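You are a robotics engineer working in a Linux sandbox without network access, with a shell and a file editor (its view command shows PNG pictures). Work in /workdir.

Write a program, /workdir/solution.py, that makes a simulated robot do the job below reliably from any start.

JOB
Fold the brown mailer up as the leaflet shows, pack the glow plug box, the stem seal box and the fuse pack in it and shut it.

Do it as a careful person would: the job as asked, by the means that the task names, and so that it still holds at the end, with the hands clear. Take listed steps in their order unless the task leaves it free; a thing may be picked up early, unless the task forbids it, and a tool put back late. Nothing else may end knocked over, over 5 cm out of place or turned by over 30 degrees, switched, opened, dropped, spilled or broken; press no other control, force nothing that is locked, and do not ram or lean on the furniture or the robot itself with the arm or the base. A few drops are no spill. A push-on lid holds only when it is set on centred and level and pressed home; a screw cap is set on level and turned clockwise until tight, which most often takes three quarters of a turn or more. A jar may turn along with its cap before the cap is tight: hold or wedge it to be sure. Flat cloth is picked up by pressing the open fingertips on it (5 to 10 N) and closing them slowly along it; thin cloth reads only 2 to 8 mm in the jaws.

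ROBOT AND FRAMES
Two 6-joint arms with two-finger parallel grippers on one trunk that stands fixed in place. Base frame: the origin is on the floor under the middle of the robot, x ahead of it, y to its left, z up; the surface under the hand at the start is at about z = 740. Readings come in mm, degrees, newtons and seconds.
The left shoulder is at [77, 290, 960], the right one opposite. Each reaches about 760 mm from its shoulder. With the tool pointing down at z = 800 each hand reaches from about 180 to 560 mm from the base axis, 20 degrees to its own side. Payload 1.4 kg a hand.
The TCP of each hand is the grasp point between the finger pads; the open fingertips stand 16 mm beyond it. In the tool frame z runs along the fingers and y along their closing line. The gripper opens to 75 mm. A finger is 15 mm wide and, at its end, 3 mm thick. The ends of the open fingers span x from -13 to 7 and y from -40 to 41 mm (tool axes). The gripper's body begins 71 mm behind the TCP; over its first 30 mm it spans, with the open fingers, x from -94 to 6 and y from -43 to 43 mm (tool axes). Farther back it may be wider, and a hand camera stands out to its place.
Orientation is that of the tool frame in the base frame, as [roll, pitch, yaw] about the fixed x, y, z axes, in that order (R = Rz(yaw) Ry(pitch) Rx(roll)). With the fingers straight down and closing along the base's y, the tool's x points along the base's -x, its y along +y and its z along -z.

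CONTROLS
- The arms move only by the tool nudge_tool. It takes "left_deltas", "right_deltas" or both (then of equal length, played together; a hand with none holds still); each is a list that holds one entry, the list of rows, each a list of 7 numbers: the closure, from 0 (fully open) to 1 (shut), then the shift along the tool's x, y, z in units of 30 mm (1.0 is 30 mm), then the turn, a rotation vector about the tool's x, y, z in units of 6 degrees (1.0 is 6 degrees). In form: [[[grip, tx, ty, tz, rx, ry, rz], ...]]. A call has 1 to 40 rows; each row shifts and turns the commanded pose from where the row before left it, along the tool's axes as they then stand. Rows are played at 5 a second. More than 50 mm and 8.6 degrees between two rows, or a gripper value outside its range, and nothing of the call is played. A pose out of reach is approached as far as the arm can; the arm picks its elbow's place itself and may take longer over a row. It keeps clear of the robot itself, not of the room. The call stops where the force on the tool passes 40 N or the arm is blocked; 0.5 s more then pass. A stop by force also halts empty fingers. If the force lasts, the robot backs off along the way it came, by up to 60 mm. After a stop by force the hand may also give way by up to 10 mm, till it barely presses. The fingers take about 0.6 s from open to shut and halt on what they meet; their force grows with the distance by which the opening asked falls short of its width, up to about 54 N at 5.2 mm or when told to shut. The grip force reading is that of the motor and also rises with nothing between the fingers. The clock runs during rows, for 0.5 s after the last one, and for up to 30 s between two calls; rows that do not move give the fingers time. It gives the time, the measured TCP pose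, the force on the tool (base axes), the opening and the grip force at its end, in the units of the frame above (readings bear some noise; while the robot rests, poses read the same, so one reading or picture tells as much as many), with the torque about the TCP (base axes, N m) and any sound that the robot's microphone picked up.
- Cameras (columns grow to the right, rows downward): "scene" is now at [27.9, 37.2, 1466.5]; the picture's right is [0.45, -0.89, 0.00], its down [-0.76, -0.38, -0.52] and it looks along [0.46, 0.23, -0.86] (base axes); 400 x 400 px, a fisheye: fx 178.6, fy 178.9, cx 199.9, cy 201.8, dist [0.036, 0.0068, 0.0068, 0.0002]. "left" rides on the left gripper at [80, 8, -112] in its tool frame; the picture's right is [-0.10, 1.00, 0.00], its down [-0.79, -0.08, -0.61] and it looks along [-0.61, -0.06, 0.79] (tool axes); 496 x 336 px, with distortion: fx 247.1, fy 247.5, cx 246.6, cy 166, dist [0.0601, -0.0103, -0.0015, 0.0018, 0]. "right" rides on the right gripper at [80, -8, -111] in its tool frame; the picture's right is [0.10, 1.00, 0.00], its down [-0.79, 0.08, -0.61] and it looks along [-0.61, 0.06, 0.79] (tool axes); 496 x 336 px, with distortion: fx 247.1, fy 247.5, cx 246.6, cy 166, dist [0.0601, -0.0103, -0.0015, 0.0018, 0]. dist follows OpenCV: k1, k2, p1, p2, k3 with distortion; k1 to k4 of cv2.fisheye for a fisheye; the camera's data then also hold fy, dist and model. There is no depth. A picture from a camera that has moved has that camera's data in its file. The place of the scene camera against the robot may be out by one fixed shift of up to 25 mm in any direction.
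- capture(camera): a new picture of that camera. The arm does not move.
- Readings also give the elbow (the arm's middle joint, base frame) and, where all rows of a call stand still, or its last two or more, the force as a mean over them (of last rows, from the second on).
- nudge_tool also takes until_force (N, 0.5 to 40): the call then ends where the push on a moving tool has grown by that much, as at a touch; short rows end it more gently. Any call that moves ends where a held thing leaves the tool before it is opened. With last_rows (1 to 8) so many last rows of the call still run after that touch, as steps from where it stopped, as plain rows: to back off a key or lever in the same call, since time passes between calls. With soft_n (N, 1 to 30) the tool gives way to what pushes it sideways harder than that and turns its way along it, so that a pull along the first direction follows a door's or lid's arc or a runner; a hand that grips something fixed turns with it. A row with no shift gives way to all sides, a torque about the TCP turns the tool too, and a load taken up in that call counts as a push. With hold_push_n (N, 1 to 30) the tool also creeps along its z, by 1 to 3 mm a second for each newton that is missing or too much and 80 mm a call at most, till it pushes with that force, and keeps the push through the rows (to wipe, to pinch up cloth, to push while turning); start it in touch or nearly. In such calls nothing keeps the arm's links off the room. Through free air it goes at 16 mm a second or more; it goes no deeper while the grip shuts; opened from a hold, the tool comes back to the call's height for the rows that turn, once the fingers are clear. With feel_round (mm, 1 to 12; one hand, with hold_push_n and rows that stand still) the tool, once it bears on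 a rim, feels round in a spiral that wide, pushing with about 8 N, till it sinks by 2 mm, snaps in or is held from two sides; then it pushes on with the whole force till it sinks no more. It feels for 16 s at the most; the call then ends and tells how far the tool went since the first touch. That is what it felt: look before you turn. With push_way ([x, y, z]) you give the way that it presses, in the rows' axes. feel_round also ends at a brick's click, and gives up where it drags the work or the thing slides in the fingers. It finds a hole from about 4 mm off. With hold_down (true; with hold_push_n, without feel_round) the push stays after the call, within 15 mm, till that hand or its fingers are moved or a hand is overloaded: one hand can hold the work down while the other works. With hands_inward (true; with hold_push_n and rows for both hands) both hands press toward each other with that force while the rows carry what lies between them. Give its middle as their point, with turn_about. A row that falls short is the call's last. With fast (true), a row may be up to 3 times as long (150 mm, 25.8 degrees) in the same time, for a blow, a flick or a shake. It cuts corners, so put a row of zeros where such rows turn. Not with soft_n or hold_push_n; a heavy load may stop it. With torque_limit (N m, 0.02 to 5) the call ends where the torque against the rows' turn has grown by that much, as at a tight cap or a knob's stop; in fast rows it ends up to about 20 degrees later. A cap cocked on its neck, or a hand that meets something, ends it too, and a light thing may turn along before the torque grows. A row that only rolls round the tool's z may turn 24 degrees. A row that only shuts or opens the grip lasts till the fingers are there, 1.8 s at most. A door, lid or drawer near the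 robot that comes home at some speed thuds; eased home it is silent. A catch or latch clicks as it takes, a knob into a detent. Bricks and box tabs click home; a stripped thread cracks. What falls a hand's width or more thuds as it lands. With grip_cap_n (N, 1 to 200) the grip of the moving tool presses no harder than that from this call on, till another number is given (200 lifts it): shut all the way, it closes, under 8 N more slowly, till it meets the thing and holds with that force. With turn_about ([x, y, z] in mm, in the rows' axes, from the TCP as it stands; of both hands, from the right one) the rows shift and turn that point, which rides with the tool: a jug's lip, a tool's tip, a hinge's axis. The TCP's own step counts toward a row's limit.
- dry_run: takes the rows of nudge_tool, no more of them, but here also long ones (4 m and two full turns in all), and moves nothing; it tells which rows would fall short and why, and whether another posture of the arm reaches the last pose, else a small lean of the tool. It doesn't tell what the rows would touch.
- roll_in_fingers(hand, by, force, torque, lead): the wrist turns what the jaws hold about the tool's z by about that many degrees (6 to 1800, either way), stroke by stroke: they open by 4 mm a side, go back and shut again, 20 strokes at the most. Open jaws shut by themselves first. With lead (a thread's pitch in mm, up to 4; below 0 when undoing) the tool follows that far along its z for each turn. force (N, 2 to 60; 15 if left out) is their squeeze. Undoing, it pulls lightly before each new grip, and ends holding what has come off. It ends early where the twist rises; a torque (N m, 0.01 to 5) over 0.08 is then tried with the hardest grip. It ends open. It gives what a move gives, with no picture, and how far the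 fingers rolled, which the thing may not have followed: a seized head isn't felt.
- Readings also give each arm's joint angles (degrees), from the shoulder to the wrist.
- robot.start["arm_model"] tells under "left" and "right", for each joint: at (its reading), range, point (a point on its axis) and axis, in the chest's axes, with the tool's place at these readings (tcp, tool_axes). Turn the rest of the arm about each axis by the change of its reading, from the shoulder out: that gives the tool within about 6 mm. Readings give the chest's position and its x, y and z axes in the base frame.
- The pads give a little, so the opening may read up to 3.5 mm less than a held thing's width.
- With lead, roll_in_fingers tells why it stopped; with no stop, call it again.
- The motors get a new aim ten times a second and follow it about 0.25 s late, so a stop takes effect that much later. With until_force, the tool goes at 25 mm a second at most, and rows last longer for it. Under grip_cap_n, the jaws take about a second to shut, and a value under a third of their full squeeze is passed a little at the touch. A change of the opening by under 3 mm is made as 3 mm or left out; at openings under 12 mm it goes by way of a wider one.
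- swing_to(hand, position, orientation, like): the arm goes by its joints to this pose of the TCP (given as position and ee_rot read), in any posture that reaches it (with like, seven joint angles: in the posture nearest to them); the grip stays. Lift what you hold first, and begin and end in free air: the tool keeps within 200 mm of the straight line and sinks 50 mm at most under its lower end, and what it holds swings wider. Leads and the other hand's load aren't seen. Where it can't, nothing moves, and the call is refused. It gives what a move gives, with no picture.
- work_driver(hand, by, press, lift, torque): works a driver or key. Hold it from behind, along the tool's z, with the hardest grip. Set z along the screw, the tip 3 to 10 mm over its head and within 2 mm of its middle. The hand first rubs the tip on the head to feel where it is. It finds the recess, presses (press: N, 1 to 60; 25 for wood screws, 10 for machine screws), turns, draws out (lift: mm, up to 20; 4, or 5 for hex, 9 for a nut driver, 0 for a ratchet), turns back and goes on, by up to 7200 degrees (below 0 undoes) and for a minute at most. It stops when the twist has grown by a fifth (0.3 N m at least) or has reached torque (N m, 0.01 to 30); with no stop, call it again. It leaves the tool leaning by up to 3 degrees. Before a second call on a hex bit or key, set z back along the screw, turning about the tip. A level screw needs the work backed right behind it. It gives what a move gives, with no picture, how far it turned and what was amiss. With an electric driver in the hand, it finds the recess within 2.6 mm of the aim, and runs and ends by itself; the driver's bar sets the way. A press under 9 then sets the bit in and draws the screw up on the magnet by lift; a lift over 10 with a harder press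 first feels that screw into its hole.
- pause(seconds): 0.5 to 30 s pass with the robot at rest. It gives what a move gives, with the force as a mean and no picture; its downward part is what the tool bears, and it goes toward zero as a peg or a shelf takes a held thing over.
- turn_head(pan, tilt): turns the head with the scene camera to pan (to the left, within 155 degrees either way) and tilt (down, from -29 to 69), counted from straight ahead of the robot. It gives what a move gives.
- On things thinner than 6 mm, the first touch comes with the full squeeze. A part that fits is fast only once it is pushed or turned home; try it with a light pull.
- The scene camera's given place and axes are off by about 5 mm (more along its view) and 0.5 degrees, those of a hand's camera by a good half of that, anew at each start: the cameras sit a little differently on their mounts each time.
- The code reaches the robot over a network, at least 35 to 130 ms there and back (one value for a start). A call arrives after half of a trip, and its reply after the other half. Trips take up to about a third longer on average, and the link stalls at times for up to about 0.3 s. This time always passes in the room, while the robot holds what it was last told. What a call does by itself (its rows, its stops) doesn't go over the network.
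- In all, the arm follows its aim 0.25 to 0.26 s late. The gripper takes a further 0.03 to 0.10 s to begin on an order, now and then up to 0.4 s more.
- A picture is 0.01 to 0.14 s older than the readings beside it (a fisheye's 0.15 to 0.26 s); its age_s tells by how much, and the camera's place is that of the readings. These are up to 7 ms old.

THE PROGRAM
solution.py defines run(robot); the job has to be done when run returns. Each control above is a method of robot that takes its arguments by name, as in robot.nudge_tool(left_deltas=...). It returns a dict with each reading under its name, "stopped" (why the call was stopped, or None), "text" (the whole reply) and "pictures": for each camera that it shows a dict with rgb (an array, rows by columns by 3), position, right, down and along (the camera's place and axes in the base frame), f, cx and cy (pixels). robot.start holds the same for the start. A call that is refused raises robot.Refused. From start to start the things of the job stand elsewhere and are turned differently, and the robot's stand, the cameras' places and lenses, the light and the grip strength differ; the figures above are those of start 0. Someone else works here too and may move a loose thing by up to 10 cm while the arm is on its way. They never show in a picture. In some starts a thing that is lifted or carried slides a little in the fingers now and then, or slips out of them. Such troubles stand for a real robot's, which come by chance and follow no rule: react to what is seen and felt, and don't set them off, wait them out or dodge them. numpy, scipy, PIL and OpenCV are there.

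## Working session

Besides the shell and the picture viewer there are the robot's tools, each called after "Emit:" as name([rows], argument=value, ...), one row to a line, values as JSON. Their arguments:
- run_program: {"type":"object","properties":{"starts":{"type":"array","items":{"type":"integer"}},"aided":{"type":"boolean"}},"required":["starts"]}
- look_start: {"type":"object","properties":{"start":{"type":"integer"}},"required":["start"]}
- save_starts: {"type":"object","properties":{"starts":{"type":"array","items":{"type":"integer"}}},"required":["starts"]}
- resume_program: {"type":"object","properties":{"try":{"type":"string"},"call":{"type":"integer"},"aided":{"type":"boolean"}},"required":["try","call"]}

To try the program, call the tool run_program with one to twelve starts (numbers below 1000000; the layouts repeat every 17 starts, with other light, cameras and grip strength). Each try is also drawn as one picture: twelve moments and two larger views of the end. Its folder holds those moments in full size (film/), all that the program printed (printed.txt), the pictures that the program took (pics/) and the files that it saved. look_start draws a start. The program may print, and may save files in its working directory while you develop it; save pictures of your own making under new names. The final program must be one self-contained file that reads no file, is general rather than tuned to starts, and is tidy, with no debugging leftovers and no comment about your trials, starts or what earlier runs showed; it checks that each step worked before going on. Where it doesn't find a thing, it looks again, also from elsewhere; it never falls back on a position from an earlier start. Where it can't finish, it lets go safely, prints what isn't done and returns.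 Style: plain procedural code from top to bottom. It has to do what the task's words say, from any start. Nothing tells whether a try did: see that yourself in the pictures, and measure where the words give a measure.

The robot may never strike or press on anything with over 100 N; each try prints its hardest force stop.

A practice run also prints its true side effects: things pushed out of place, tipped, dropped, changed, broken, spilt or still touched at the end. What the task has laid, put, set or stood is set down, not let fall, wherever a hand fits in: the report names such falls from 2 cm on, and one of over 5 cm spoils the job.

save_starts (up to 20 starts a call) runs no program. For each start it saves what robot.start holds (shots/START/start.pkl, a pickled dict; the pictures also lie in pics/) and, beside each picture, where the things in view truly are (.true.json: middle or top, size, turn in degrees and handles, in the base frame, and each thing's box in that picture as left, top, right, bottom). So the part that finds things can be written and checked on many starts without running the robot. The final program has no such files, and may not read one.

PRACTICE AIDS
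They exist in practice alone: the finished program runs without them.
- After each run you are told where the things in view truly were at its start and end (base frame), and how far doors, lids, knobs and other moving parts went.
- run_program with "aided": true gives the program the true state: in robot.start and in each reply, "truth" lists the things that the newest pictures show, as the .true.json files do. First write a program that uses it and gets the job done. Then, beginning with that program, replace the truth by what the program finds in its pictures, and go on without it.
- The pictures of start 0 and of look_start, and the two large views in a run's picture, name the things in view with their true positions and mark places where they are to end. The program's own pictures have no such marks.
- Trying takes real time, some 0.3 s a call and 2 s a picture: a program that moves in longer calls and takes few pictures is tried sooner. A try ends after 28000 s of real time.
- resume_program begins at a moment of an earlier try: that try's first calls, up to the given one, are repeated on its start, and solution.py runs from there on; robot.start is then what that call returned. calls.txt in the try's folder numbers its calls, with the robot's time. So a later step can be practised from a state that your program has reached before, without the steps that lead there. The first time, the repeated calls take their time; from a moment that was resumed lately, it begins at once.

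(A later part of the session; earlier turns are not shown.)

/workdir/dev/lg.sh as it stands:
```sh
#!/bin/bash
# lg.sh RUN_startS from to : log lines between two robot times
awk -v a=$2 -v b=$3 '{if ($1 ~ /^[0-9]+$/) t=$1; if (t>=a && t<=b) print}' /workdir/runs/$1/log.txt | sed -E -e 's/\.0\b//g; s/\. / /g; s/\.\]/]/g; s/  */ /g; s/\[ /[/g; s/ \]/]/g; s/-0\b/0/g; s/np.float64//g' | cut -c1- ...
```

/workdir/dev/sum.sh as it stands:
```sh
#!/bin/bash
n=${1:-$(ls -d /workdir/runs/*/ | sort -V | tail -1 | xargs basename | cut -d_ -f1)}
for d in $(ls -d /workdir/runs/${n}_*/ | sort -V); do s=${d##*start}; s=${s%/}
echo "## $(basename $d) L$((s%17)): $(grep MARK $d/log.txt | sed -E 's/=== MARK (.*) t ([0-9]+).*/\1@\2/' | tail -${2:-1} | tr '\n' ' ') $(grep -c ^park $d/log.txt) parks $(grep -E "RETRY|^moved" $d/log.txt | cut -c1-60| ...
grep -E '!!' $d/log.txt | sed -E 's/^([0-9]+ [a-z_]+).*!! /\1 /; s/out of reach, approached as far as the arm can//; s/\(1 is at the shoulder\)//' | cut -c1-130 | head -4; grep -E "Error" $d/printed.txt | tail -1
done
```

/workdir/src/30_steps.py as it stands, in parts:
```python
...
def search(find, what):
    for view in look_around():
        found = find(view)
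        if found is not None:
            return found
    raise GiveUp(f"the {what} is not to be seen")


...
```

Emit:
run_program(starts=[1738,1742,1746,1748,1749,1750,1737,1735], aided=true)

```text
start 1738: the program ran to its end; ended at 905 s after 466 calls; force stops 3, the hardest at 45 N; side effects: none; picture: runs/062_start1738/film.png
truly, at the start (base frame, mm): brown mailer middle [512.0, -132.0, 741.0], turned 34.0 degrees; glow plug box middle [556.0, 367.0, 748.0], turned -16.0 degrees; brown mailer inside top [510.0, -128.0, 743.0], turned 34.0 degrees; stem seal box middle [446.0, -417.0, 748.0], turned 22.0 degrees; fuse pack middle [646.0, -327.0, 748.0], turned -59.0 degrees; brown mailer left inner wall middle [331.0, -254.0, 741.0], turned to 0.0 degrees (shut 90.0, open 0.0); brown mailer left wall top middle [363.0, -232.0, 741.0], turned to 0.0 degrees (shut 90.0, open 0.0); brown mailer left outer wall middle [396.0, -210.0, 741.0], turned to -0.0 degrees (shut 90.0, open 0.0); brown mailer left lid wing middle [304.0, -37.0, 741.0], turned to 0.0 degrees (shut 90.0, open 0.0); brown mailer tuck flap middle [351.0, 106.0, 741.0], turned to -0.0 degrees (shut 90.0, open 0.0); brown mailer left back ear middle [352.0, -123.0, 741.0], turned to 0.0 degrees (shut 90.0, open 0.0); brown mailer lid middle [403.0, 30.0, 741.0], turned to -0.0 degrees (shut 90.0, open 0.0); brown mailer left front ear middle [461.0, -283.0, 741.0], turned to -0.0 degrees (shut 90.0, open 0.0); brown mailer back wall middle [457.0, -50.0, 741.0], turned to -0.0 degrees (shut 90.0, open 0.0); brown mailer right lid wing middle [502.0, 97.0, 741.0], turned to 0.0 degrees (shut 90.0, open 0.0); brown mailer front wall middle [567.0, -213.0, 741.0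], turned to 0.0 degrees (shut 90.0, open 0.0)
truly, at the end (base frame, mm): brown mailer middle [384.0, 8.0, 741.0], turned -89.0 degrees; glow plug box middle [556.0, 367.0, 748.0], turned -16.0 degrees; brown mailer inside top [388.0, 8.0, 743.0], turned -89.0 degrees; stem seal box middle [446.0, -417.0, 748.0], turned 22.0 degrees; fuse pack middle [566.0, -380.0, 748.0], turned -1.0 degrees; brown mailer left inner wall middle [380.0, 227.0, 742.0], turned to 0.0 degrees (shut 90.0, open 0.0); brown mailer left wall top middle [381.0, 188.0, 742.0], turned to -0.1 degrees (shut 90.0, open 0.0); brown mailer right wall top middle [386.0, -140.0, 802.0], turned to 42.2 degrees (shut 90.0, open 0.0); brown mailer left front ear middle [337.0, 112.0, 783.0], turned to 81.4 degrees (shut 90.0, open 0.0); brown mailer left outer wall middle [381.0, 148.0, 742.0], turned to 0.3 degrees (shut 90.0, open 0.0); brown mailer right inner wall middle [386.0, -106.0, 818.0], turned to 66.3 degrees (shut 90.0, open 0.0); brown mailer left lid wing middle [481.0, 129.0, 869.0], turned to -1.5 degrees (shut 90.0, open 0.0); brown mailer right outer wall middle [386.0, -118.0, 770.0], turned to 51.2 degrees (shut 90.0, open 0.0); brown mailer right front ear middle [341.0, -94.0, 783.0], turned to 87.2 degrees (shut 90.0, open 0.0)
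truly, parts that move: brown mailer left inner wall turns from 90 (shut) to 0 (open) degrees: 0 at the start, 0 to 1.1 on the way, 0 at the end; brown mailer left wall top turns from 90 (shut) to 0 (open) degrees: 0 at the start, -0.1 to 1.2 on the way, -0.1 at the end; brown mailer left outer wall turns from 90 (shut) to 0 (open) degrees: -0 at the start, -0.5 to 3.5 on the way, 0.3 at the end; brown mailer left lid wing turns from 90 (shut) to 0 (open) degrees: 0 at the start, -6.8 to 0.1 on the way, -1.5 at the end; brown mailer tuck flap turns from 90 (shut) to 0 (open) degrees: -0 at the start, -0 to -0 on the way, 0 at the end; brown mailer left back ear turns from 90 (shut) to 0 (open) degrees: 0 at the start, -0.9 to 171.4 on the way, 90.5 at the end; brown mailer lid turns from 90 (shut) to 0 (open) degrees: -0 at the start, -4.3 to -0 on the way, -0.9 at the end; brown mailer left front ear turns from 90 (shut) to 0 (open) degrees: -0 at the start, -0 to 165 on the way, 81.4 at the end

start 1742: the program ran to its end; ended at 1226 s after 694 calls; force stops 7, the hardest at 50 N; side effects: parts mailer lid is still touched; parts mailer right dust is still touched; parts mailer left dust is still touched; picture: runs/062_start1742/film.png
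truly, at the start (base frame, mm): brown mailer middle [378.0, 36.0, 741.0], turned -103.0 degrees; glow plug box middle [445.0, 345.0, 748.0], turned -122.0 degrees; brown mailer inside top [382.0, 36.0, 743.0], turned -103.0 degrees; stem seal box middle [462.0, -306.0, 748.0], turned 48.0 degrees; fuse pack middle [590.0, -376.0, 748.0], turned -101.0 degrees; brown mailer right wall top middle [337.0, -139.0, 741.0], turned to 0.0 degrees (shut 90.0, open 0.0); brown mailer right inner wall middle [328.0, -177.0, 741.0], turned to 0.0 degrees (shut 90.0, open 0.0); brown mailer right outer wall middle [346.0, -100.0, 741.0], turned to 0.0 degrees (shut 90.0, open 0.0); brown mailer right front ear middle [255.0, -66.0, 741.0], turned to -0.0 degrees (shut 90.0, open 0.0); brown mailer right back ear middle [443.0, -110.0, 741.0], turned to 0.0 degrees (shut 90.0, open 0.0); brown mailer front wall middle [283.0, 59.0, 741.0], turned to 0.0 degrees (shut 90.0, open 0.0); brown mailer back wall middle [474.0, 14.0, 741.0], turned to -0.0 degrees (shut 90.0, open 0.0); brown mailer right lid wing middle [541.0, -124.0, 741.0], turned to 0.0 degrees (shut 90.0, open 0.0); brown mailer left inner wall middle [428.0, 250.0, 741.0], turned to 0.0 degrees (shut 90.0, open 0.0); brown mailer left front ear middle [313.0, 183.0, 741.0], turned to -0.0 degrees (shut 90.0, open 0.0); brown mailer left wall top middle [419.0, 212.0, 741.0], turned to 0.0 degrees (shut 90.0, open 0.0)
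truly, at the end (base frame, mm): brown mailer middle [471.0, -10.0, 742.0], turned -95.0 degrees; glow plug box middle [465.0, -19.0, 769.0], turned 84.0 degrees; brown mailer inside top [475.0, -10.0, 743.0], turned -95.0 degrees; stem seal box middle [467.0, 18.0, 752.0], turned -5.0 degrees; fuse pack middle [465.0, -44.0, 752.0], turned 174.0 degrees; brown mailer right lid wing middle [520.0, -133.0, 875.0], turned to -0.2 degrees (shut 90.0, open 0.0); brown mailer left lid wing middle [540.0, 105.0, 874.0], turned to -1.8 degrees (shut 90.0, open 0.0); brown mailer lid middle [530.0, -14.0, 874.0], turned to 6.7 degrees (shut 90.0, open 0.0); brown mailer tuck flap middle [522.0, -13.0, 967.0], turned to -0.0 degrees (shut 90.0, open 0.0); brown mailer left inner wall middle [481.0, 109.0, 819.0], turned to 71.4 degrees (shut 90.0, open 0.0); brown mailer right inner wall middle [461.0, -134.0, 813.0], turned to 65.1 degrees (shut 90.0, open 0.0); brown mailer right back ear middle [498.0, -114.0, 778.0], turned to 86.3 degrees (shut 90.0, open 0.0); brown mailer left back ear middle [514.0, 88.0, 778.0], turned to 87.2 degrees (shut 90.0, open 0.0); brown mailer right wall top middle [459.0, -166.0, 795.0], turned to 48.0 degrees (shut 90.0, open 0.0); brown mailer left wall top middle [483.0, 141.0, 801.0], turned to 34.2 degrees (shut 90.0, open 0.0); brown mailer back wall middle [534.0, -15.0, 778.0], turned to 88.1 degrees (shut 90.0, open 0.0)
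truly, parts that move: brown mailer right wall top turns from 90 (shut) to 0 (open) degrees: 0 at the start, -0.1 to 90.2 on the way, 48 at the end; brown mailer right inner wall turns from 90 (shut) to 0 (open) degrees: 0 at the start, 0 to 112.1 on the way, 65.1 at the end; brown mailer right outer wall turns from 90 (shut) to 0 (open) degrees: 0 at the start, 0 to 90.4 on the way, 42.2 at the end; brown mailer right front ear turns from 90 (shut) to 0 (open) degrees: -0 at the start, -4.6 to 165.1 on the way, 88.3 at the end; brown mailer right back ear turns from 90 (shut) to 0 (open) degrees: 0 at the start, 0 to 172 on the way, 86.3 at the end; brown mailer front wall turns from 90 (shut) to 0 (open) degrees: 0 at the start, 0 to 127.3 on the way, 75.6 at the end; brown mailer back wall turns from 90 (shut) to 0 (open) degrees: -0 at the start, -0 to 134.1 on the way, 88.1 at the end; brown mailer right lid wing turns from 90 (shut) to 0 (open) degrees: 0 at the start, -0.7 to 0.1 on the way, -0.2 at the end

start 1746: the program ran to its end; ended at 1287 s after 665 calls; force stops 1, the hardest at 42 N; side effects: none; picture: runs/062_start1746/film.png
truly, at the start (base frame, mm): brown mailer middle [419.0, 242.0, 741.0], turned -123.0 degrees; glow plug box middle [305.0, 460.0, 748.0], turned -52.0 degrees; brown mailer inside top [422.0, 240.0, 743.0], turned -123.0 degrees; stem seal box middle [427.0, -347.0, 748.0], turned 145.0 degrees; fuse pack middle [437.0, -41.0, 748.0], turned 5.0 degrees; brown mailer front wall middle [337.0, 296.0, 741.0], turned to 0.0 degrees (shut 90.0, open 0.0); brown mailer right front ear middle [268.0, 188.0, 741.0], turned to -0.0 degrees (shut 90.0, open 0.0); brown mailer left front ear middle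 [408.0, 402.0, 741.0], turned to -0.0 degrees (shut 90.0, open 0.0); brown mailer right outer wall middle [343.0, 125.0, 741.0], turned to 0.0 degrees (shut 90.0, open 0.0); brown mailer left outer wall middle [495.0, 360.0, 741.0], turned to 0.0 degrees (shut 90.0, open 0.0); brown mailer right wall top middle [321.0, 92.0, 741.0], turned to 0.0 degrees (shut 90.0, open 0.0); brown mailer left wall top middle [517.0, 393.0, 741.0], turned to 0.0 degrees (shut 90.0, open 0.0); brown mailer back wall middle [501.0, 189.0, 741.0], turned to -0.0 degrees (shut 90.0, open 0.0); brown mailer right inner wall middle [299.0, 59.0, 741.0], turned to 0.0 degrees (shut 90.0, open 0.0); brown mailer left inner wall middle [539.0, 426.0, 741.0], turned to 0.0 degrees (shut 90.0, open 0.0); brown mailer right back ear middle [430.0, 83.0, 741.0], turned to 0.0 degrees (shut 90.0, open 0.0)
truly, at the end (base frame, mm): brown mailer middle [431.0, 13.0, 741.0], turned -88.0 degrees
truly, parts that move: brown mailer front wall turns from 90 (shut) to 0 (open) degrees: 0 at the start, -0.1 to 124.9 on the way, 89.3 at the end; brown mailer right front ear turns from 90 (shut) to 0 (open) degrees: -0 at the start, -4 to 165.6 on the way, 89.5 at the end; brown mailer left front ear turns from 90 (shut) to 0 (open) degrees: -0 at the start, -0 to 166 on the way, 89.5 at the end; brown mailer right outer wall turns from 90 (shut) to 0 (open) degrees: 0 at the start, 0 to 90.4 on the way, 89.6 at the end; brown mailer left outer wall turns from 90 (shut) to 0 (open) degrees: 0 at the start, -1 to 90.3 on the way, 89.6 at the end; brown mailer right wall top turns from 90 (shut) to 0 (open) degrees: 0 at the start, -0.1 to 97.4 on the way, 91.1 at the end; brown mailer left wall top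 turns from 90 (shut) to 0 (open) degrees: 0 at the start, -0.1 to 99.5 on the way, 91 at the end; brown mailer back wall turns from 90 (shut) to 0 (open) degrees: -0 at the start, -0 to 133.7 on the way, 91 at the end

start 1748: the program ran to its end; ended at 1246 s after 699 calls; force stops 1, the hardest at 40 N; side effects: none; picture: runs/062_start1748/film.png
truly, at the start (base frame, mm): brown mailer middle [352.0, 90.0, 741.0], turned -130.0 degrees; glow plug box middle [408.0, 364.0, 748.0], turned -72.0 degrees; brown mailer inside top [355.0, 88.0, 743.0], turned -130.0 degrees; stem seal box middle [298.0, -200.0, 748.0], turned 104.0 degrees; fuse pack middle [433.0, -377.0, 748.0], turned 91.0 degrees; brown mailer front wall middle [277.0, 153.0, 741.0], turned to 0.0 degrees (shut 90.0, open 0.0); brown mailer right lid wing middle [424.0, -126.0, 741.0], turned to 0.0 degrees (shut 90.0, open 0.0); brown mailer right back ear middle [344.0, -70.0, 741.0], turned to 0.0 degrees (shut 90.0, open 0.0); brown mailer left front ear middle [359.0, 250.0, 741.0], turned to -0.0 degrees (shut 90.0, open 0.0); brown mailer right front ear middle [196.0, 54.0, 741.0], turned to -0.0 degrees (shut 90.0, open 0.0); brown mailer left outer wall middle [442.0, 198.0, 741.0], turned to 0.0 degrees (shut 90.0, open 0.0); brown mailer back wall middle [427.0, 27.0, 741.0], turned to -0.0 degrees (shut 90.0, open 0.0); brown mailer right outer wall middle [262.0, -17.0, 741.0], turned to 0.0 degrees (shut 90.0, open 0.0); brown mailer right wall top middle [236.0, -48.0, 741.0], turned to 0.0 degrees (shut 90.0, open 0.0); brown mailer right inner wall middle [211.0, -78.0, 741.0], turned to 0.0 degrees (shut 90.0, open 0.0); brown mailer left wall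 top middle [467.0, 228.0, 741.0], turned to 0.0 degrees (shut 90.0, open 0.0)
truly, at the end (base frame, mm): 
truly, parts that move: brown mailer front wall turns from 90 (shut) to 0 (open) degrees: 0 at the start, -0.2 to 126.4 on the way, 89.3 at the end; brown mailer right lid wing turns from 90 (shut) to 0 (open) degrees: 0 at the start, -0.4 to 109.8 on the way, 89.2 at the end; brown mailer right back ear turns from 90 (shut) to 0 (open) degrees: 0 at the start, 0 to 172 on the way, 89.5 at the end; brown mailer left front ear turns from 90 (shut) to 0 (open) degrees: -0 at the start, -0 to 165.7 on the way, 89.5 at the end; brown mailer right front ear turns from 90 (shut) to 0 (open) degrees: -0 at the start, -4.9 to 165.2 on the way, 89.5 at the end; brown mailer left outer wall turns from 90 (shut) to 0 (open) degrees: 0 at the start, -1.7 to 90.3 on the way, 89.6 at the end; brown mailer back wall turns from 90 (shut) to 0 (open) degrees: -0 at the start, -0 to 134.3 on the way, 91 at the end; brown mailer right outer wall turns from 90 (shut) to 0 (open) degrees: 0 at the start, 0 to 90.6 on the way, 89.6 at the end

start 1749: the program ran to its end; ended at 843 s after 459 calls; force stops 4, the hardest at 45 N; side effects: none; picture: runs/062_start1749/film.png
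truly, at the start (base frame, mm): brown mailer middle [337.0, 103.0, 741.0], turned -85.0 degrees; glow plug box middle [438.0, 470.0, 748.0], turned -118.0 degrees; brown mailer inside top [341.0, 103.0, 743.0], turned -85.0 degrees; stem seal box middle [356.0, -239.0, 748.0], turned -144.0 degrees; fuse pack middle [495.0, -126.0, 748.0], turned -36.0 degrees; brown mailer right front ear middle [252.0, -32.0, 741.0], turned to -0.0 degrees (shut 90.0, open 0.0); brown mailer right outer wall middle [349.0, -37.0, 741.0], turned to -0.0 degrees (shut 90.0, open 0.0); brown mailer right wall top middle [352.0, -76.0, 741.0], turned to 0.0 degrees (shut 90.0, open 0.0); brown mailer right inner wall middle [356.0, -116.0, 741.0], turned to 0.0 degrees (shut 90.0, open 0.0); brown mailer front wall middle [240.0, 95.0, 741.0], turned to 0.0 degrees (shut 90.0, open 0.0); brown mailer left outer wall middle [326.0, 242.0, 741.0], turned to 0.0 degrees (shut 90.0, open 0.0); brown mailer left wall top middle [322.0, 282.0, 741.0], turned to 0.0 degrees (shut 90.0, open 0.0); brown mailer right back ear middle [444.0, -16.0, 741.0], turned to 0.0 degrees (shut 90.0, open 0.0); brown mailer left inner wall middle [319.0, 321.0, 741.0], turned to 0.0 degrees (shut 90.0, open 0.0); brown mailer left front ear middle [230.0, 222.0, 741.0], turned to -0.0 degrees (shut 90.0, open 0.0); brown mailer left back ear middle [423.0, 238.0, 741.0], turned to 0.0 degrees (shut 90.0, open 0.0)
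truly, at the end (base frame, mm): brown mailer middle [390.0, 15.0, 741.0], turned -86.0 degrees; glow plug box middle [438.0, 470.0, 748.0], turned -118.0 degrees; brown mailer inside top [394.0, 15.0, 743.0], turned -86.0 degrees; stem seal box middle [460.0, -419.0, 748.0], turned -179.0 degrees; fuse pack middle [585.0, -381.0, 748.0], turned -1.0 degrees; brown mailer left inner wall middle [376.0, 234.0, 742.0], turned to 0.1 degrees (shut 90.0, open 0.0); brown mailer left wall top middle [379.0, 195.0, 742.0], turned to -0.0 degrees (shut 90.0, open 0.0); brown mailer right wall top middle [400.0, -133.0, 802.0], turned to 43.7 degrees (shut 90.0, open 0.0); brown mailer left front ear middle [340.0, 114.0, 783.0], turned to 86.3 degrees (shut 90.0, open 0.0); brown mailer left outer wall middle [381.0, 155.0, 742.0], turned to 0.1 degrees (shut 90.0, open 0.0); brown mailer left lid wing middle [478.0, 140.0, 870.0], turned to -1.5 degrees (shut 90.0, open 0.0); brown mailer right inner wall middle [398.0, -99.0, 817.0], turned to 66.8 degrees (shut 90.0, open 0.0)
truly, parts that move: brown mailer right front ear turns from 90 (shut) to 0 (open) degrees: -0 at the start, -3.7 to 164.9 on the way, 88 at the end; brown mailer right outer wall turns from 90 (shut) to 0 (open) degrees: -0 at the start, -4.2 to 90.9 on the way, 51.2 at the end; brown mailer right wall top turns from 90 (shut) to 0 (open) degrees: 0 at the start, -0.1 to 79.2 on the way, 43.7 at the end; brown mailer right inner wall turns from 90 (shut) to 0 (open) degrees: 0 at the start, 0 to 112.2 on the way, 66.8 at the end; brown mailer front wall turns from 90 (shut) to 0 (open) degrees: 0 at the start, -0.2 to 126.5 on the way, 75.2 at the end; brown mailer left outer wall turns from 90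 (shut) to 0 (open) degrees: 0 at the start, -1 to 3.6 on the way, 0.1 at the end; brown mailer left wall top turns from 90 (shut) to 0 (open) degrees: 0 at the start, -0.1 to 1.2 on the way, -0 at the end; brown mailer right back ear turns from 90 (shut) to 0 (open) degrees: 0 at the start, 0 to 172 on the way, 88.5 at the end

start 1750: the program ran to its end; ended at 1059 s after 573 calls; force stops 0; side effects: none; picture: runs/062_start1750/film.png
truly, at the start (base frame, mm): brown mailer middle [353.0, 68.0, 741.0], turned -115.0 degrees; glow plug box middle [404.0, 443.0, 748.0], turned -127.0 degrees; brown mailer inside top [356.0, 66.0, 743.0], turned -115.0 degrees; stem seal box middle [391.0, -429.0, 748.0], turned -172.0 degrees; fuse pack middle [419.0, -292.0, 748.0], turned 106.0 degrees; brown mailer right inner wall middle [259.0, -130.0, 741.0], turned to 0.0 degrees (shut 90.0, open 0.0); brown mailer front wall middle [265.0, 110.0, 741.0], turned to 0.0 degrees (shut 90.0, open 0.0); brown mailer right wall top middle [275.0, -95.0, 741.0], turned to 0.0 degrees (shut 90.0, open 0.0); brown mailer left front ear middle [320.0, 225.0, 741.0], turned to -0.0 degrees (shut 90.0, open 0.0); brown mailer right outer wall middle [293.0, -59.0, 741.0], turned to 0.0 degrees (shut 90.0, open 0.0); brown mailer right back ear middle [385.0, -89.0, 741.0], turned to 0.0 degrees (shut 90.0, open 0.0); brown mailer left outer wall middle [413.0, 194.0, 741.0], turned to 0.0 degrees (shut 90.0, open 0.0); brown mailer left wall top middle [430.0, 230.0, 741.0], turned to 0.0 degrees (shut 90.0, open 0.0); brown mailer right front ear middle [211.0, -6.0, 741.0], turned to -0.0 degrees (shut 90.0, open 0.0); brown mailer back wall middle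 [441.0, 25.0, 741.0], turned to -0.0 degrees (shut 90.0, open 0.0); brown mailer right lid wing middle [477.0, -124.0, 741.0], turned to 0.0 degrees (shut 90.0, open 0.0)
truly, at the end (base frame, mm): brown mailer middle [436.0, 9.0, 741.0], turned -88.0 degrees
truly, parts that move: brown mailer right inner wall turns from 90 (shut) to 0 (open) degrees: 0 at the start, 0 to 112.2 on the way, 88.6 at the end; brown mailer front wall turns from 90 (shut) to 0 (open) degrees: 0 at the start, -0.4 to 125.6 on the way, 89.3 at the end; brown mailer right wall top turns from 90 (shut) to 0 (open) degrees: 0 at the start, -0.1 to 99.1 on the way, 90.8 at the end; brown mailer left front ear turns from 90 (shut) to 0 (open) degrees: -0 at the start, -0 to 164.9 on the way, 89.5 at the end; brown mailer right outer wall turns from 90 (shut) to 0 (open) degrees: 0 at the start, 0 to 90.4 on the way, 89.6 at the end; brown mailer right back ear turns from 90 (shut) to 0 (open) degrees: 0 at the start, 0 to 172 on the way, 89.6 at the end; brown mailer left outer wall turns from 90 (shut) to 0 (open) degrees: 0 at the start, -1.6 to 90.3 on the way, 89.6 at the end; brown mailer left wall top turns from 90 (shut) to 0 (open) degrees: 0 at the start, -0.1 to 99.3 on the way, 91.2 at the end

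start 1737: the program ran to its end; ended at 910 s after 488 calls; force stops 0; side effects: none; picture: runs/062_start1737/film.png
truly, at the start (base frame, mm): brown mailer middle [396.0, 10.0, 741.0], turned 49.0 degrees; glow plug box middle [449.0, 433.0, 748.0], turned -152.0 degrees; brown mailer inside top [393.0, 13.0, 743.0], turned 49.0 degrees; stem seal box middle [400.0, -398.0, 748.0], turned -130.0 degrees; fuse pack middle [609.0, -204.0, 748.0], turned -109.0 degrees; brown mailer back wall middle [322.0, 74.0, 741.0], turned to -0.0 degrees (shut 90.0, open 0.0); brown mailer left front ear middle [386.0, -149.0, 741.0], turned to -0.0 degrees (shut 90.0, open 0.0); brown mailer lid middle [249.0, 137.0, 741.0], turned to -0.0 degrees (shut 90.0, open 0.0); brown mailer right back ear middle [406.0, 170.0, 741.0], turned to 0.0 degrees (shut 90.0, open 0.0); brown mailer left back ear middle [240.0, -23.0, 741.0], turned to 0.0 degrees (shut 90.0, open 0.0); brown mailer left wall top middle [279.0, -126.0, 741.0], turned to 0.0 degrees (shut 90.0, open 0.0); brown mailer right lid wing middle [327.0, 228.0, 741.0], turned to 0.0 degrees (shut 90.0, open 0.0); brown mailer left inner wall middle [253.0, -156.0, 741.0], turned to 0.0 degrees (shut 90.0, open 0.0); brown mailer left outer wall middle [305.0, -96.0, 741.0], turned to 0.0 degrees (shut 90.0, open 0.0); brown mailer left lid wing middle [171.0, 47.0, 741.0], turned to 0.0 degrees (shut 90.0, open 0.0); brown mailer right outer wall middle [487.0, 116.0, 741.0], turned to -0.0 degrees (shut 90.0, open 0.0)
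truly, at the end (base frame, mm): brown mailer middle [384.0, 10.0, 741.0], turned -89.0 degrees; glow plug box middle [449.0, 433.0, 748.0], turned -152.0 degrees; brown mailer inside top [388.0, 10.0, 743.0], turned -89.0 degrees; stem seal box middle [463.0, -462.0, 748.0], turned -180.0 degrees; fuse pack middle [603.0, -440.0, 748.0], turned -179.0 degrees; brown mailer left inner wall middle [382.0, 229.0, 742.0], turned to 0.0 degrees (shut 90.0, open 0.0); brown mailer left wall top middle [383.0, 190.0, 742.0], turned to -0.1 degrees (shut 90.0, open 0.0); brown mailer right wall top middle [386.0, -138.0, 802.0], turned to 46.2 degrees (shut 90.0, open 0.0); brown mailer left front ear middle [339.0, 111.0, 783.0], turned to 88.0 degrees (shut 90.0, open 0.0); brown mailer left outer wall middle [383.0, 150.0, 742.0], turned to 0.1 degrees (shut 90.0, open 0.0); brown mailer left lid wing middle [480.0, 131.0, 870.0], turned to -1.4 degrees (shut 90.0, open 0.0); brown mailer right inner wall middle [386.0, -103.0, 817.0], turned to 63.8 degrees (shut 90.0, open 0.0)
truly, parts that move: brown mailer back wall turns from 90 (shut) to 0 (open) degrees: -0 at the start, -0.1 to 133.3 on the way, 75.3 at the end; brown mailer left front ear turns from 90 (shut) to 0 (open) degrees: -0 at the start, -0 to 164.9 on the way, 88 at the end; brown mailer lid turns from 90 (shut) to 0 (open) degrees: -0 at the start, -3.1 to -0 on the way, -0.7 at the end; brown mailer right back ear turns from 90 (shut) to 0 (open) degrees: 0 at the start, 0 to 172 on the way, 87.3 at the end; brown mailer left back ear turns from 90 (shut) to 0 (open) degrees: 0 at the start, -0.2 to 168.5 on the way, 89.1 at the end; brown mailer left wall top turns from 90 (shut) to 0 (open) degrees: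 0 at the start, -0.1 to 1.2 on the way, -0.1 at the end; brown mailer right lid wing turns from 90 (shut) to 0 (open) degrees: 0 at the start, 0 to 0.1 on the way, 0.1 at the end; brown mailer left inner wall turns from 90 (shut) to 0 (open) degrees: 0 at the start, 0 to 1.1 on the way, 0 at the end

start 1735: the program ran to its end; ended at 950 s after 505 calls; force stops 0; side effects: none; picture: runs/062_start1735/film.png
truly, at the start (base frame, mm): brown mailer middle [351.0, 146.0, 741.0], turned -94.0 degrees; glow plug box middle [550.0, 467.0, 748.0], turned 105.0 degrees; brown mailer inside top [355.0, 146.0, 743.0], turned -94.0 degrees; stem seal box middle [529.0, -115.0, 748.0], turned 175.0 degrees; fuse pack middle [372.0, -223.0, 748.0], turned -124.0 degrees; brown mailer right inner wall middle [335.0, -72.0, 741.0], turned to 0.0 degrees (shut 90.0, open 0.0); brown mailer right wall top middle [338.0, -33.0, 741.0], turned to 0.0 degrees (shut 90.0, open 0.0); brown mailer right outer wall middle [341.0, 6.0, 741.0], turned to -0.0 degrees (shut 90.0, open 0.0); brown mailer right front ear middle [246.0, 26.0, 741.0], turned to -0.0 degrees (shut 90.0, open 0.0); brown mailer left outer wall middle [362.0, 286.0, 741.0], turned to 0.0 degrees (shut 90.0, open 0.0); brown mailer front wall middle [254.0, 153.0, 741.0], turned to 0.0 degrees (shut 90.0, open 0.0); brown mailer left front ear middle [264.0, 280.0, 741.0], turned to -0.0 degrees (shut 90.0, open 0.0); brown mailer left wall top middle [365.0, 325.0, 741.0], turned to 0.0 degrees (shut 90.0, open 0.0); brown mailer back wall middle [449.0, 139.0, 741.0], turned to -0.0 degrees (shut 90.0, open 0.0); brown mailer left back ear middle [457.0, 266.0, 741.0], turned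 to 0.0 degrees (shut 90.0, open 0.0); brown mailer left inner wall middle [368.0, 365.0, 741.0], turned to 0.0 degrees (shut 90.0, open 0.0)
truly, at the end (base frame, mm): brown mailer middle [406.0, 205.0, 741.0], turned -86.0 degrees; glow plug box middle [520.0, 382.0, 748.0], turned 1.0 degrees; brown mailer inside top [410.0, 206.0, 743.0], turned -86.0 degrees; stem seal box middle [421.0, 34.0, 748.0], turned 177.0 degrees; fuse pack middle [602.0, -223.0, 748.0], turned -81.0 degrees; brown mailer left lid wing middle [459.0, 329.0, 875.0], turned to -1.3 degrees (shut 90.0, open 0.0); brown mailer left wall top middle [399.0, 305.0, 815.0], turned to 90.1 degrees (shut 90.0, open 0.0); brown mailer left front ear middle [365.0, 303.0, 777.0], turned to 89.5 degrees (shut 90.0, open 0.0); brown mailer left outer wall middle [399.0, 309.0, 778.0], turned to 89.6 degrees (shut 90.0, open 0.0); brown mailer left inner wall middle [399.0, 302.0, 779.0], turned to 89.3 degrees (shut 90.0, open 0.0); brown mailer left back ear middle [432.0, 308.0, 777.0], turned to 89.6 degrees (shut 90.0, open 0.0); brown mailer tuck flap middle [466.0, 210.0, 967.0], turned to 0.0 degrees (shut 90.0, open 0.0); brown mailer front wall middle [344.0, 201.0, 778.0], turned to 89.4 degrees (shut 90.0, open 0.0); brown mailer lid middle [467.0, 210.0, 874.0], turned to 0.4 degrees (shut 90.0, open 0.0); brown mailer back wall middle [467.0, 210.0, 778.0], turned to 90.0 degrees (shut 90.0, open 0.0)
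truly, parts that move: brown mailer right inner wall turns from 90 (shut) to 0 (open) degrees: 0 at the start, 0 to 109.7 on the way, 88.5 at the end; brown mailer right wall top turns from 90 (shut) to 0 (open) degrees: 0 at the start, -0.1 to 98.7 on the way, 91 at the end; brown mailer right outer wall turns from 90 (shut) to 0 (open) degrees: -0 at the start, -0 to 90.5 on the way, 89.6 at the end; brown mailer right front ear turns from 90 (shut) to 0 (open) degrees: -0 at the start, -3.6 to 164.3 on the way, 89.5 at the end; brown mailer left outer wall turns from 90 (shut) to 0 (open) degrees: 0 at the start, -1.7 to 90.3 on the way, 89.6 at the end; brown mailer front wall turns from 90 (shut) to 0 (open) degrees: 0 at the start, 0 to 124.3 on the way, 89.4 at the end; brown mailer left front ear turns from 90 (shut) to 0 (open) degrees: -0 at the start, -0 to 165.6 on the way, 89.5 at the end; brown mailer left wall top turns from 90 (shut) to 0 (open) degrees: 0 at the start, -0.1 to 99.3 on the way, 90.1 at the end
```

```bash
cd /workdir && dev/sum.sh 062
```

```text
## 062_start1735 L1: sides@789  1 parks moved [418.4   8.2 -93.7] [438.4 140.2 -27.7] moved [438.5 144.8 -27.2] [450.5 172.8   2.8] 
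659 roll_side stopped in row 16 (right hand): LEFT
666 seat_tabs stopped in row 8 (right hand): LEFT
743 seat_tabs stopped in row 8 (left hand): LEFT
813 set_down right hand : row 2 (row 2: the arm is stretched; short by 12.0 mm and 0.0 degrees)
## 062_start1737 L3: first side@910  2 parks moved [436. -80.  17.] [432. -64.  25.] moved [ 436. -160.   -3.] [ 444. -144.    5.] moved [ 436. -200.  -23.] [ 444. -188.  -13.] moved [ 396. -160.  -43.] [ 416. -172.  -33.] moved [ 356. -140.  -63.] [ 376. -152.  -53.] moved [ 356. -100.  -83.] [ 364. -116.  -73.] moved [ 356.  -60. -103.] [364. -76. -95.] 
817 seat_tabs stopped in row 8 (right hand): LEFT
!!! FAILED first side Ri 64
!!! GAVE UP first side
## 062_start1738 L4: first side@904  1 parks moved [456. -80.   7.] [472. -88.  15.] moved [416. -80. -33.] [432. -84. -23.] 
819 bear_down stopped in row 2 (right hand): the force on the tool passed its limit at 41 N (the readings are from after the stop)
850 bear_down stopped in row 2 (right hand): the force on the tool passed its limit at 44 N (the readings are from after the stop)
872 bear_down stopped in row 2 (right hand): the force on the tool passed its limit at 45 N (the readings are from after the stop)
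!!! FAILED first side Ri 66
## 062_start1742 L8: packed@1184  3 parks moved [415.6 -13.1 -92.7] [459.6  -9.1 -94.7] 
732 seat_tabs stopped in row 6 (right hand): LEFT
748 pinch_unde stopped in row 3 (right hand): LEFT
786 pinch_unde stopped in row 4 (right hand): LEFT
787 move stopped in row 3 (right hand): LEFT
## 062_start1746 L12: shut@1287  2 parks moved [ 356.  160. -113.] [ 376.  184. -119.] 
809 seat_tabs stopped in row 8 (right hand): LEFT
848 bear_down stopped in row 2 (right hand): the force on the tool passed its limit at 42 N (the readings are from after the stop)
904 roll_side stopped in row 17 (left hand): LEFT
909 seat_tabs stopped in row 6 (left hand): LEFT
## 062_start1748 L14: shut@1246  4 parks moved [422.6  12.  -94.4] [438.6  16.  -90.4] 
204 set_down stopped in row 6 (right hand): LEFT
827 pinch_unde stopped in row 1 (right hand): the force on the tool passed its limit at 40 N (the readings are from after the stop
878 seat_tabs stopped in row 7 (left hand): LEFT
## 062_start1749 L15: first side@843  3 parks 
709 roll_side stopped in row 17 (right hand): LEFT
716 seat_tabs stopped in row 8 (right hand): LEFT
752 bear_down stopped in row 2 (right hand): the force on the tool passed its limit at 45 N (the readings are from after the stop)
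771 pinch_unde stopped in row 1 (right hand): the force on the tool passed its limit at 40 N (the readings are from after the stop
## 062_start1750 L16: shut@1059  1 parks 
621 roll_side stopped in row 17 (right hand): LEFT
628 seat_tabs stopped in row 8 (right hand): LEFT
705 seat_tabs stopped in row 6 (left hand): LEFT
```

```bash
cd /workdir && dev/lg.sh 062_start1737 775 860 | cut -c1-190 | head -48; echo; dev/lg.sh 062_start1750 590 660 | cut -c1-190 | head -40
```

```text
779 clamp_ears l[-78 41 84] e[-3 -2 0] F[0 2 -2] o75 box(379,1,-91) F=88
780 clamp_ears l[-77 43 71] e[-2 0 -5] F[0 -2 -11] o75 B=51 Lbe=94
784 clamp_ears l[-76 -9 72] e[-1 -3 -2] F[3 -3 -11] o75 box(379,0,-91) B=92 Lbe=98 Lfe=90 Lw=-5 lid=-3
786 clamp_ears l[-76 0 74] e[-1 -2 -3] F[2 5 -12] o75 B=86 Lfe=88 Lw=-1 lid=-2
786 clamp_ears l[-77 3 74] e[-1 0 -3] F[2 5 -12] o75 B=84
788 clamp_ears l[-76 1 73] e[-1 -3 -1] F[1 -2 -13] o75 B=86 Lbe=96 Lfe=89 lid=-1
789 release_fr r[49 -68 56] e[-1 -2 2] F[3 -1 0] o46 B=85 F=89 Lfe=90
790 release_fr r[60 -67 102] e[-3 0 0] F[0 0 2] o46 B=84
802 fold_sides r[221 -15 28] e[-4 -7 0] F[-1 -1 3] o0 
808 roll_side r[85 -13 98] e[-2 -5 6] F[-7 3 -10] o55 Rfe=93 Ri=14 Ro=90 Rt=24
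812 roll_side r[83 -6 43] e[-6 2 6] F[-3 2 -5] o32 box(380,5,-91) B=85 F=90 Lbe=103 Lfe=96 Rbe=93 Ri=50 Rt=92
814 seat_tabs r[82 -8 16] e[-3 0 4] F[0 -1 -3] o39 Rbe=89 Rfe=90 Ri=64 Ro=89
817 seat_tabs r[93 -7 16] e[-4 1 4] F[0 2 -1] o14 box(380,6,-91) B=84 Lbe=104 Lfe=97 Rbe=91 Ri=106 Ro=90 Rt=69 !! stopped in row 8 (right hand): LEFT
818 move l[-76 6 72] e[0 2 -3] F[3 4 -17] o75 r[94 -7 15] e[-3 1 3] F[1 2 -5] o14 B=83 F=91 Lbe=106 Lfe=99
820 seat_tabs r[96 -7 15] e[-4 1 3] F[1 1 -9] o8 B=84 Lbe=107 Lfe=100 Rbe=90 Ri=112 Rt=68
821 seat_tabs r[98 -8 13] e[-2 0 1] F[-1 2 -1] o22 Lbe=108 Ri=104 Rt=70
824 seat_tabs r[99 10 18] e[-1 -8 0] F[1 2 -6] o15 box(383,4,-90) Lfe=96 Ri=102 Rt=72
831 pinch_unde r[101 12 14] e[1 -6 1] F[-1 4 -14] o9 box(383,5,-90) Lbe=109 Lfe=97 Ri=111 Rt=69
833 pinch_unde r[99 13 15] e[-1 -5 1] F[0 0 -1] o15 Lbe=110 Lfe=98 Ri=107 Rt=70
836 pinch_unde r[100 13 14] e[1 -5 2] F[-3 7 -19] o10 box(384,5,-90) Ri=109 Rt=69
838 pinch_unde r[98 14 14] e[-1 -4 2] F[-3 6 -17] o15 Rt=70
839 pinch_unde r[101 15 14] e[1 -3 3] F[-6 9 -16] o9 Ri=110
840 pinch_unde r[99 15 14] e[-1 -3 3] F[-1 4 -17] o15 Ri=105 Rt=71
842 pinch_unde r[100 16 14] e[1 -2 3] F[-2 5 -16] o8 box(384,6,-89) Lbe=112 Lfe=99 Ri=112 Rt=68
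845 pinch_unde r[97 19 15] e[-3 1 4] F[-2 6 -12] o16 Lbe=113 Lfe=100 Ri=102 Rt=72
846 pinch_unde r[99 19 15] e[-1 1 4] F[-1 4 -12] o9 box(384,7,-89) Lfe=101 Ri=110 Rt=70
848 pinch_unde r[97 20 15] e[-2 2 4] F[-2 5 -10] o15 Rt=69
851 pinch_unde r[99 20 15] e[-1 2 4] F[-5 6 -17] o11 box(385,7,-89) Rbe=91 Rfe=91
852 pinch_unde r[97 20 15] e[-2 2 4] F[0 4 -15] o15 Rbe=90 Rfe=90 Ri=109 Rt=70
854 pinch_unde r[99 20 15] e[-1 2 5] F[-1 3 -14] o9 Lbe=114 Lfe=102 Ri=110
855 pinch_unde r[96 20 15] e[-3 2 5] F[-2 4 -12] o15 Ri=109
857 pinch_unde r[99 20 15] e[-1 2 5] F[-1 -1 -16] o8 Ri=112 Rt=68
858 pinch_unde r[97 21 16] e[-3 3 5] F[-1 3 -13] o16 Ri=108 Rt=69
860 pinch_unde r[99 21 16] e[-1 3 5] F[-1 3 -10] o9 Ri=110 Rt=71

591 clamp_ears l[-74 -11 74] e[1 -5 0] F[2 -3 -12] o75 B=92 Lfe=88 Lw=-2 lid=-2
592 clamp_ears l[-75 -1 77] e[0 -4 0] F[1 5 -14] o74 B=87 Lfe=87 Lw=-1 lid=-1
593 clamp_ears l[-75 -1 77] e[0 -5 -1] F[2 5 -12] o74 B=86
594 clamp_ears l[-75 -1 77] e[0 -6 -1] F[1 5 -12] o75 
595 clamp_ears l[-74 2 77] e[1 -4 -1] F[2 4 -13] o75 B=84
596 clamp_ears l[-74 -2 75] e[2 -7 0] F[4 3 -16] o75 B=86 Lbe=91 Lfe=88
598 release_fr r[51 -71 54] e[0 -2 0] F[1 0 0] o46 
599 release_fr r[62 -69 100] e[-2 -1 -2] F[1 0 3] o46 Lfe=89
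611 fold_sides r[224 -12 27] e[-1 -4 -1] F[-2 -1 2] o0 box(384,0,-91) F=88 Lbe=92 Lfe=90
617 roll_side r[88 -13 92] e[0 -5 0] F[-4 2 -5] o55 Lbe=93 Rfe=91 Ri=14 Ro=90 Rt=29
621 roll_side r[86 -6 41] e[-4 2 4] F[-1 0 -1] o30 box(385,4,-92) Lbe=98 Lfe=97 Rfe=93 Ri=48 Rt=99 !! stopped in row 17 (right hand): LEFT
622 move l[-74 1 74] e[2 -4 -1] F[1 5 -17] o75 r[86 -6 40] e[-3 2 3] F[-2 1 -5] o30 
625 seat_tabs r[82 -7 14] e[-3 1 2] F[0 0 -2] o40 Rbe=90 Rfe=90 Ri=56
628 seat_tabs r[94 -6 13] e[-3 2 1] F[0 2 -3] o15 box(385,5,-92) Lbe=100 Lfe=98 Ri=106 Rt=70 !! stopped in row 8 (right hand): LEFT
629 move l[-73 2 75] e[2 -4 0] F[0 4 -13] o75 r[95 -5 13] e[-3 3 1] F[0 2 -1] o14 
630 seat_tabs r[96 -5 13] e[-3 3 1] F[2 -3 -2] o8 box(386,6,-92) Lbe=101 Ri=112 Rt=68
632 seat_tabs r[99 -8 12] e[-1 0 0] F[-2 2 -1] o22 Ri=107 Rt=70
634 seat_tabs r[98 16 19] e[-1 -2 1] F[0 1 -2] o16 box(387,5,-91) Lbe=100 Lfe=96
638 pinch_unde r[100 16 16] e[0 -2 2] F[0 0 -14] o10 Ri=110 Rt=69
640 pinch_unde r[99 18 16] e[-1 0 2] F[0 3 -11] o15 
642 pinch_unde r[100 18 16] e[1 0 2] F[-3 4 -12] o11 Rbe=91 Rfe=91
643 pinch_unde r[100 18 16] e[0 0 2] F[-1 3 -9] o15 Rbe=90 Rfe=90
645 pinch_unde r[101 19 16] e[2 1 2] F[0 2 -10] o9 B=87 Lfe=97 Ri=109 Rt=72
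646 pinch_unde r[99 19 15] e[0 1 2] F[-1 1 -7] o15 Ri=98 Rt=81 heard: click, click
650 pinch_unde r[101 20 13] e[2 2 4] F[-2 6 -18] o9 Ri=90 Rt=90
651 pinch_unde r[99 21 13] e[-1 3 4] F[-3 4 -16] o15 Lfe=96 Ri=89
654 pinch_unde r[100 20 14] e[1 2 5] F[-4 7 -18] o9 Rt=91
655 pinch_unde r[99 22 14] e[-1 4 5] F[-2 5 -19] o15 Ri=88
657 seat_tabs r[98 19 23] e[-2 1 -1] F[2 -3 2] o30 
658 seat_tabs r[96 -22 84] e[-4 3 -1] F[1 -2 2] o30 
```

```bash
cd /workdir && cat > dev/seat.py <<'E'
import glob,re,sys
for d in sorted(glob.glob('/workdir/runs/'+sys.argv[1])):
    st={};out=[];cur=None;cl=[]
    for l in open(d+'/log.txt'):
        st.update(re.findall(r' (\w+)=(-?\d+)',l));w=l.split()
        if len(w)<3: continue
        if w[1]=='clamp_ears':
            m=re.search(r'l\[([^\]]*)\] e\[([^\]]*)\]',l);cl.append(f"{st.get('B')}@{m[1].split()[1].rstrip('.')}")
        if w[1]=='seat_tabs' and cur is None and ' o3' in l or w[1]=='seat_tabs' and cur is None and ' o4' in l and 0: 
            if not out or float(w[0])-out[-1]['end']>15: cur=dict(n=0,side=w[2][0],B=[],F=[],end=0,click='-');out.append(cur)
        if cur is not None:
            if w[1] in('pinch_unde','seat_tabs','move','bear_down') or not w[0].isdigit():
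                if w[0].isdigit(): cur['end']=float(w[0])
                if cur['click']=='-':
                    cur['B'].append(int(st['B']));cur['F'].append(int(st['F']));cur['n']+=w[1]=='pinch_unde'
                    if 'click' in l: cur['click']='CLICK'
            else: cur=None
    if out: print(d[-13:],'clamp',*cl[1:],*[f"| {o['side']} {o['click']} n={o['n']//2} B={min(o['B'])}..{max(o['B'])} F={min(o['F'])}..{max(o['F'])}" for o in out])
E
python3 dev/seat.py '06[012]*'
```

```text
061_start1719 clamp 54@41 92@-8 92@-3 91@1 90@2 91@-0 | r CLICK n=0 B=90..90 F=88..88 | l CLICK n=2 B=89..89 F=89..90
061_start1722 clamp 54@38 92@-11 90@-5 85@1 90@-4 | r CLICK n=1 B=90..91 F=88..88 | l CLICK n=3 B=89..89 F=89..90
061_start1723 clamp 52@42 92@-10 91@-6 85@2 88@-2 | r CLICK n=1 B=88..89 F=86..86 | l CLICK n=1 B=88..89 F=88..90
061_start1724 clamp 52@44 92@-8 92@-4 90@2 92@-0 | r CLICK n=0 B=90..90 F=88..89 | l - n=0 B=90..90 F=89..89
061_start1727 clamp 51@43 92@-9 91@-2 88@1 90@-1 | r CLICK n=4 B=89..90 F=88..89 | l - n=18 B=89..90 F=88..89
061_start1728 clamp 51@44 92@-9 92@-3 90@-0 89@3 90@0 | r CLICK n=1 B=88..89 F=88..89 | l CLICK n=1 B=89..89 F=90..90
062_start1735 clamp 52@39 92@-13 84@-0 86@-3 | r CLICK n=1 B=86..86 F=87..88 | l CLICK n=1 B=88..88 F=89..90
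062_start1737 clamp 51@43 92@-9 86@0 84@3 86@1 | r - n=18 B=83..85 F=90..91
062_start1738 clamp 52@44 92@-6 83@6 83@5 | r - n=18 B=82..84 F=89..91
062_start1742 clamp 51@45 92@-6 85@4 87@2 | r - n=18 B=83..84 F=91..91 | l - n=18 B=74..82 F=82..85
062_start1746 clamp 54@38 92@-10 88@-2 85@2 87@-1 | r CLICK n=3 B=85..86 F=89..90 | l CLICK n=0 B=88..89 F=90..90
062_start1748 clamp 52@42 92@-10 85@1 86@-1 | r CLICK n=7 B=86..86 F=90..90 | l CLICK n=1 B=88..89 F=90..90
062_start1749 clamp 51@44 91@-7 84@4 84@3 | r - n=18 B=83..84 F=90..91
062_start1750 clamp 54@39 92@-11 87@-1 86@-1 86@-1 84@2 86@-2 | r - n=0 B=87..87 F=88..88 | l CLICK n=0 B=88..89 F=90..90
```

```bash
cd /workdir && dev/lg.sh 062_start1738 808 826 | cut -c1-170; echo; dev/lg.sh 062_start1735 785 950 | cut -c1-210 | head -40
```

```text
809 pinch_unde r[98 19 13] e[-2 1 9] F[-8 9 -28] o11 Rbe=91 Rfe=91 Ri=109 Rt=69
812 pinch_unde r[97 20 16] e[-3 2 12] F[1 1 -1] o15 Rbe=90 Rfe=90 Ri=107 Rt=68
814 pinch_unde r[98 18 10] e[-2 0 9] F[-6 8 -32] o12 Rbe=91 Rfe=91 Ri=108 Rt=69
817 pinch_unde r[96 21 16] e[-3 3 15] F[0 0 -3] o16 Rbe=90 Rfe=90 Ri=107 Rt=68
819 bear_down r[96 21 16] e[-4 3 17] F[0 -2 -4] o16 Lfe=93 Rbe=91 Ri=105 Rt=70 !! stopped in row 2 (right hand): the force on the tool passed its limit at 41 N (the readi
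821 move l[-72 8 72] e[0 6 -2] F[2 -2 -13] o75 Lbe=103 Rbe=90 Ri=107 Rt=69
824 pinch_unde r[98 20 15] e[2 -1 5] F[-3 4 -12] o9 Ri=110 Rt=70

796 pick_up r[183 240 70] e[-3 -4 -6] F[2 -8 1] o75 
carton stem seal box [698.1 -190.3 7.8] 0.55 0.89 [671, -190, 748] -172
798 pick_up r[178 290 15] e[-1 -6 0] F[-1 2 -1] o75 
808 pick_up r[178 295 10] e[-1 -1 1] F[-1 1 -1] o64 
810 pick_up r[178 295 12] e[-2 0 3] F[0 1 -2] o53 
812 pick_up r[179 290 20] e[-1 -6 -3] F[-1 1 2] o53 
held 52.7 6.381476484527182
813 set_down r[179 293 34] e[-1 -3 -11] F[-1 1 0] o53 !! right hand out of reach, approached as far as the arm can: row 2 (row 2: the arm is stretched; short by 12 mm and 0 degrees)
814 set_down r[189 212 40] e[1 -7 -5] F[0 -4 1] o53 
816 set_down r[197 136 40] e[0 -7 -5] F[1 -5 2] o53 
818 set_down r[206 59 40] e[1 -7 -5] F[0 -4 2] o53 box(407,11,-100) Rw=1
819 set_down r[213 -17 42] e[-1 -6 -3] F[1 -3 1] o53 box(394,16,-107) B=90
821 set_down r[213 -13 106] e[-1 -2 -2] F[0 -1 3] o53 box(394,17,-106)
824 set_down r[-28 5 108] e[-2 1 0] F[-4 3 1] o53 box(398,211,-92) Rw=2
827 set_down r[-25 1 22] e[1 -3 1] F[1 -1 -2] o53 box(404,206,-87) Rw=-1
set [-27.5 3.7 8.4] 52.7 {'name': 'stem seal box', 'centre': [421, 34, 749], 'size': [85, 54, 17], 'yaw': 177, 'tilt': 0, 'foot_top_z': [740, 757]}
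840 set_down r[-26 2 5] e[0 -2 1] F[-2 2 -1] o64 box(405,206,-87)
842 set_down r[-29 6 113] e[-3 2 -2] F[1 0 2] o64 box(406,205,-86)
845 pack r[214 -14 129] e[0 -3 -1] F[2 -2 0] o75 
moved [418.4 8.2 -93.7] [438.4 140.2 -27.7]
measured [438.5 144.8 -27.2] {} 11 of 48
852 pick_up r[307 -249 148] e[14 -8 3] F[4 5 4] o75 !! right hand out of reach, approached as far as the arm can: row 14 (row 14: joint 4 at its end (1 is at the shoulder); short by 31 mm and 3 degrees
854 pick_up r[258 -254 75] e[-26 -25 -1] F[-1 1 -1] o75 
carton fuse pack [611.1 -223.1 280] 0.45 0.98 [593, -221, 748] -81
856 pick_up r[286 -286 21] e[-38 -34 6] F[7 2 -13] o74 
858 pick_up r[318 -261 79] e[-6 -9 -6] F[3 3 1] o75 
moved [438.5 144.8 -27.2] [450.5 172.8 2.8]
measured [450.1 170.3 4.2] {} 35 of 47
867 pick_up r[61 -466 151] e[-58 -51 6] F[9 -2 3] o75 !! right hand out of reach, approached as far as the arm can: row 20 (row 20: joint 4 at its end (1 is at the shoulder); short by 29 mm and 5 degrees
868 pick_up r[103 -436 87] e[-18 -6 11] F[9 -1 2] o75 !! right hand out of reach, approached as far as the arm can: row 5 (row 5: joint 4 at its end (1 is at the shoulder); short by 10 mm and 1 degrees)
carton fuse pack [615.3 -219.9 100.8] 0.85 0.95 [596, -222, 748] -80
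870 pick_up r[113 -416 65] e[-23 -19 50] F[8 -1 2] o75 !! right hand out of reach, approached as far as the arm can: row 4 (row 4: joint 4 at its end (1 is at the shoulder); short by 10 mm and 1 degrees)
882 pick_up r[113 -414 72] e[0 2 -40] F[-5 0 2] o75 !! right hand out of reach, approached as far as the arm can: row 3 (row 3: joint 4 at its end (1 is at the shoulder); short by 18 mm and 0 degrees)
measured [450.3 170.4 4.9] {} 36 of 50
890 pick_up r[51 -460 173] e[-59 -75 29] F[8 1 4] o75 !! right hand out of reach, approached as far as the arm can: row 12 (row 12: joint 4 at its end (1 is at the shoulder); short by 20 mm and 2 degrees
893 pick_up r[72 -374 70] e[-36 -4 -6] F[8 2 -1] o75 
carton fuse pack [613.9 -225 280.5] 0.45 0.98 [596, -222, 748] -80
895 pick_up r[83 -415 21] e[-47 -3 6] F[0 -5 -19] o74 
897 pick_up r[122 -412 77] e[-8 0 -8] F[2 1 1] o75 
measured [450.6 170.6 5.4] {} 36 of 49
```

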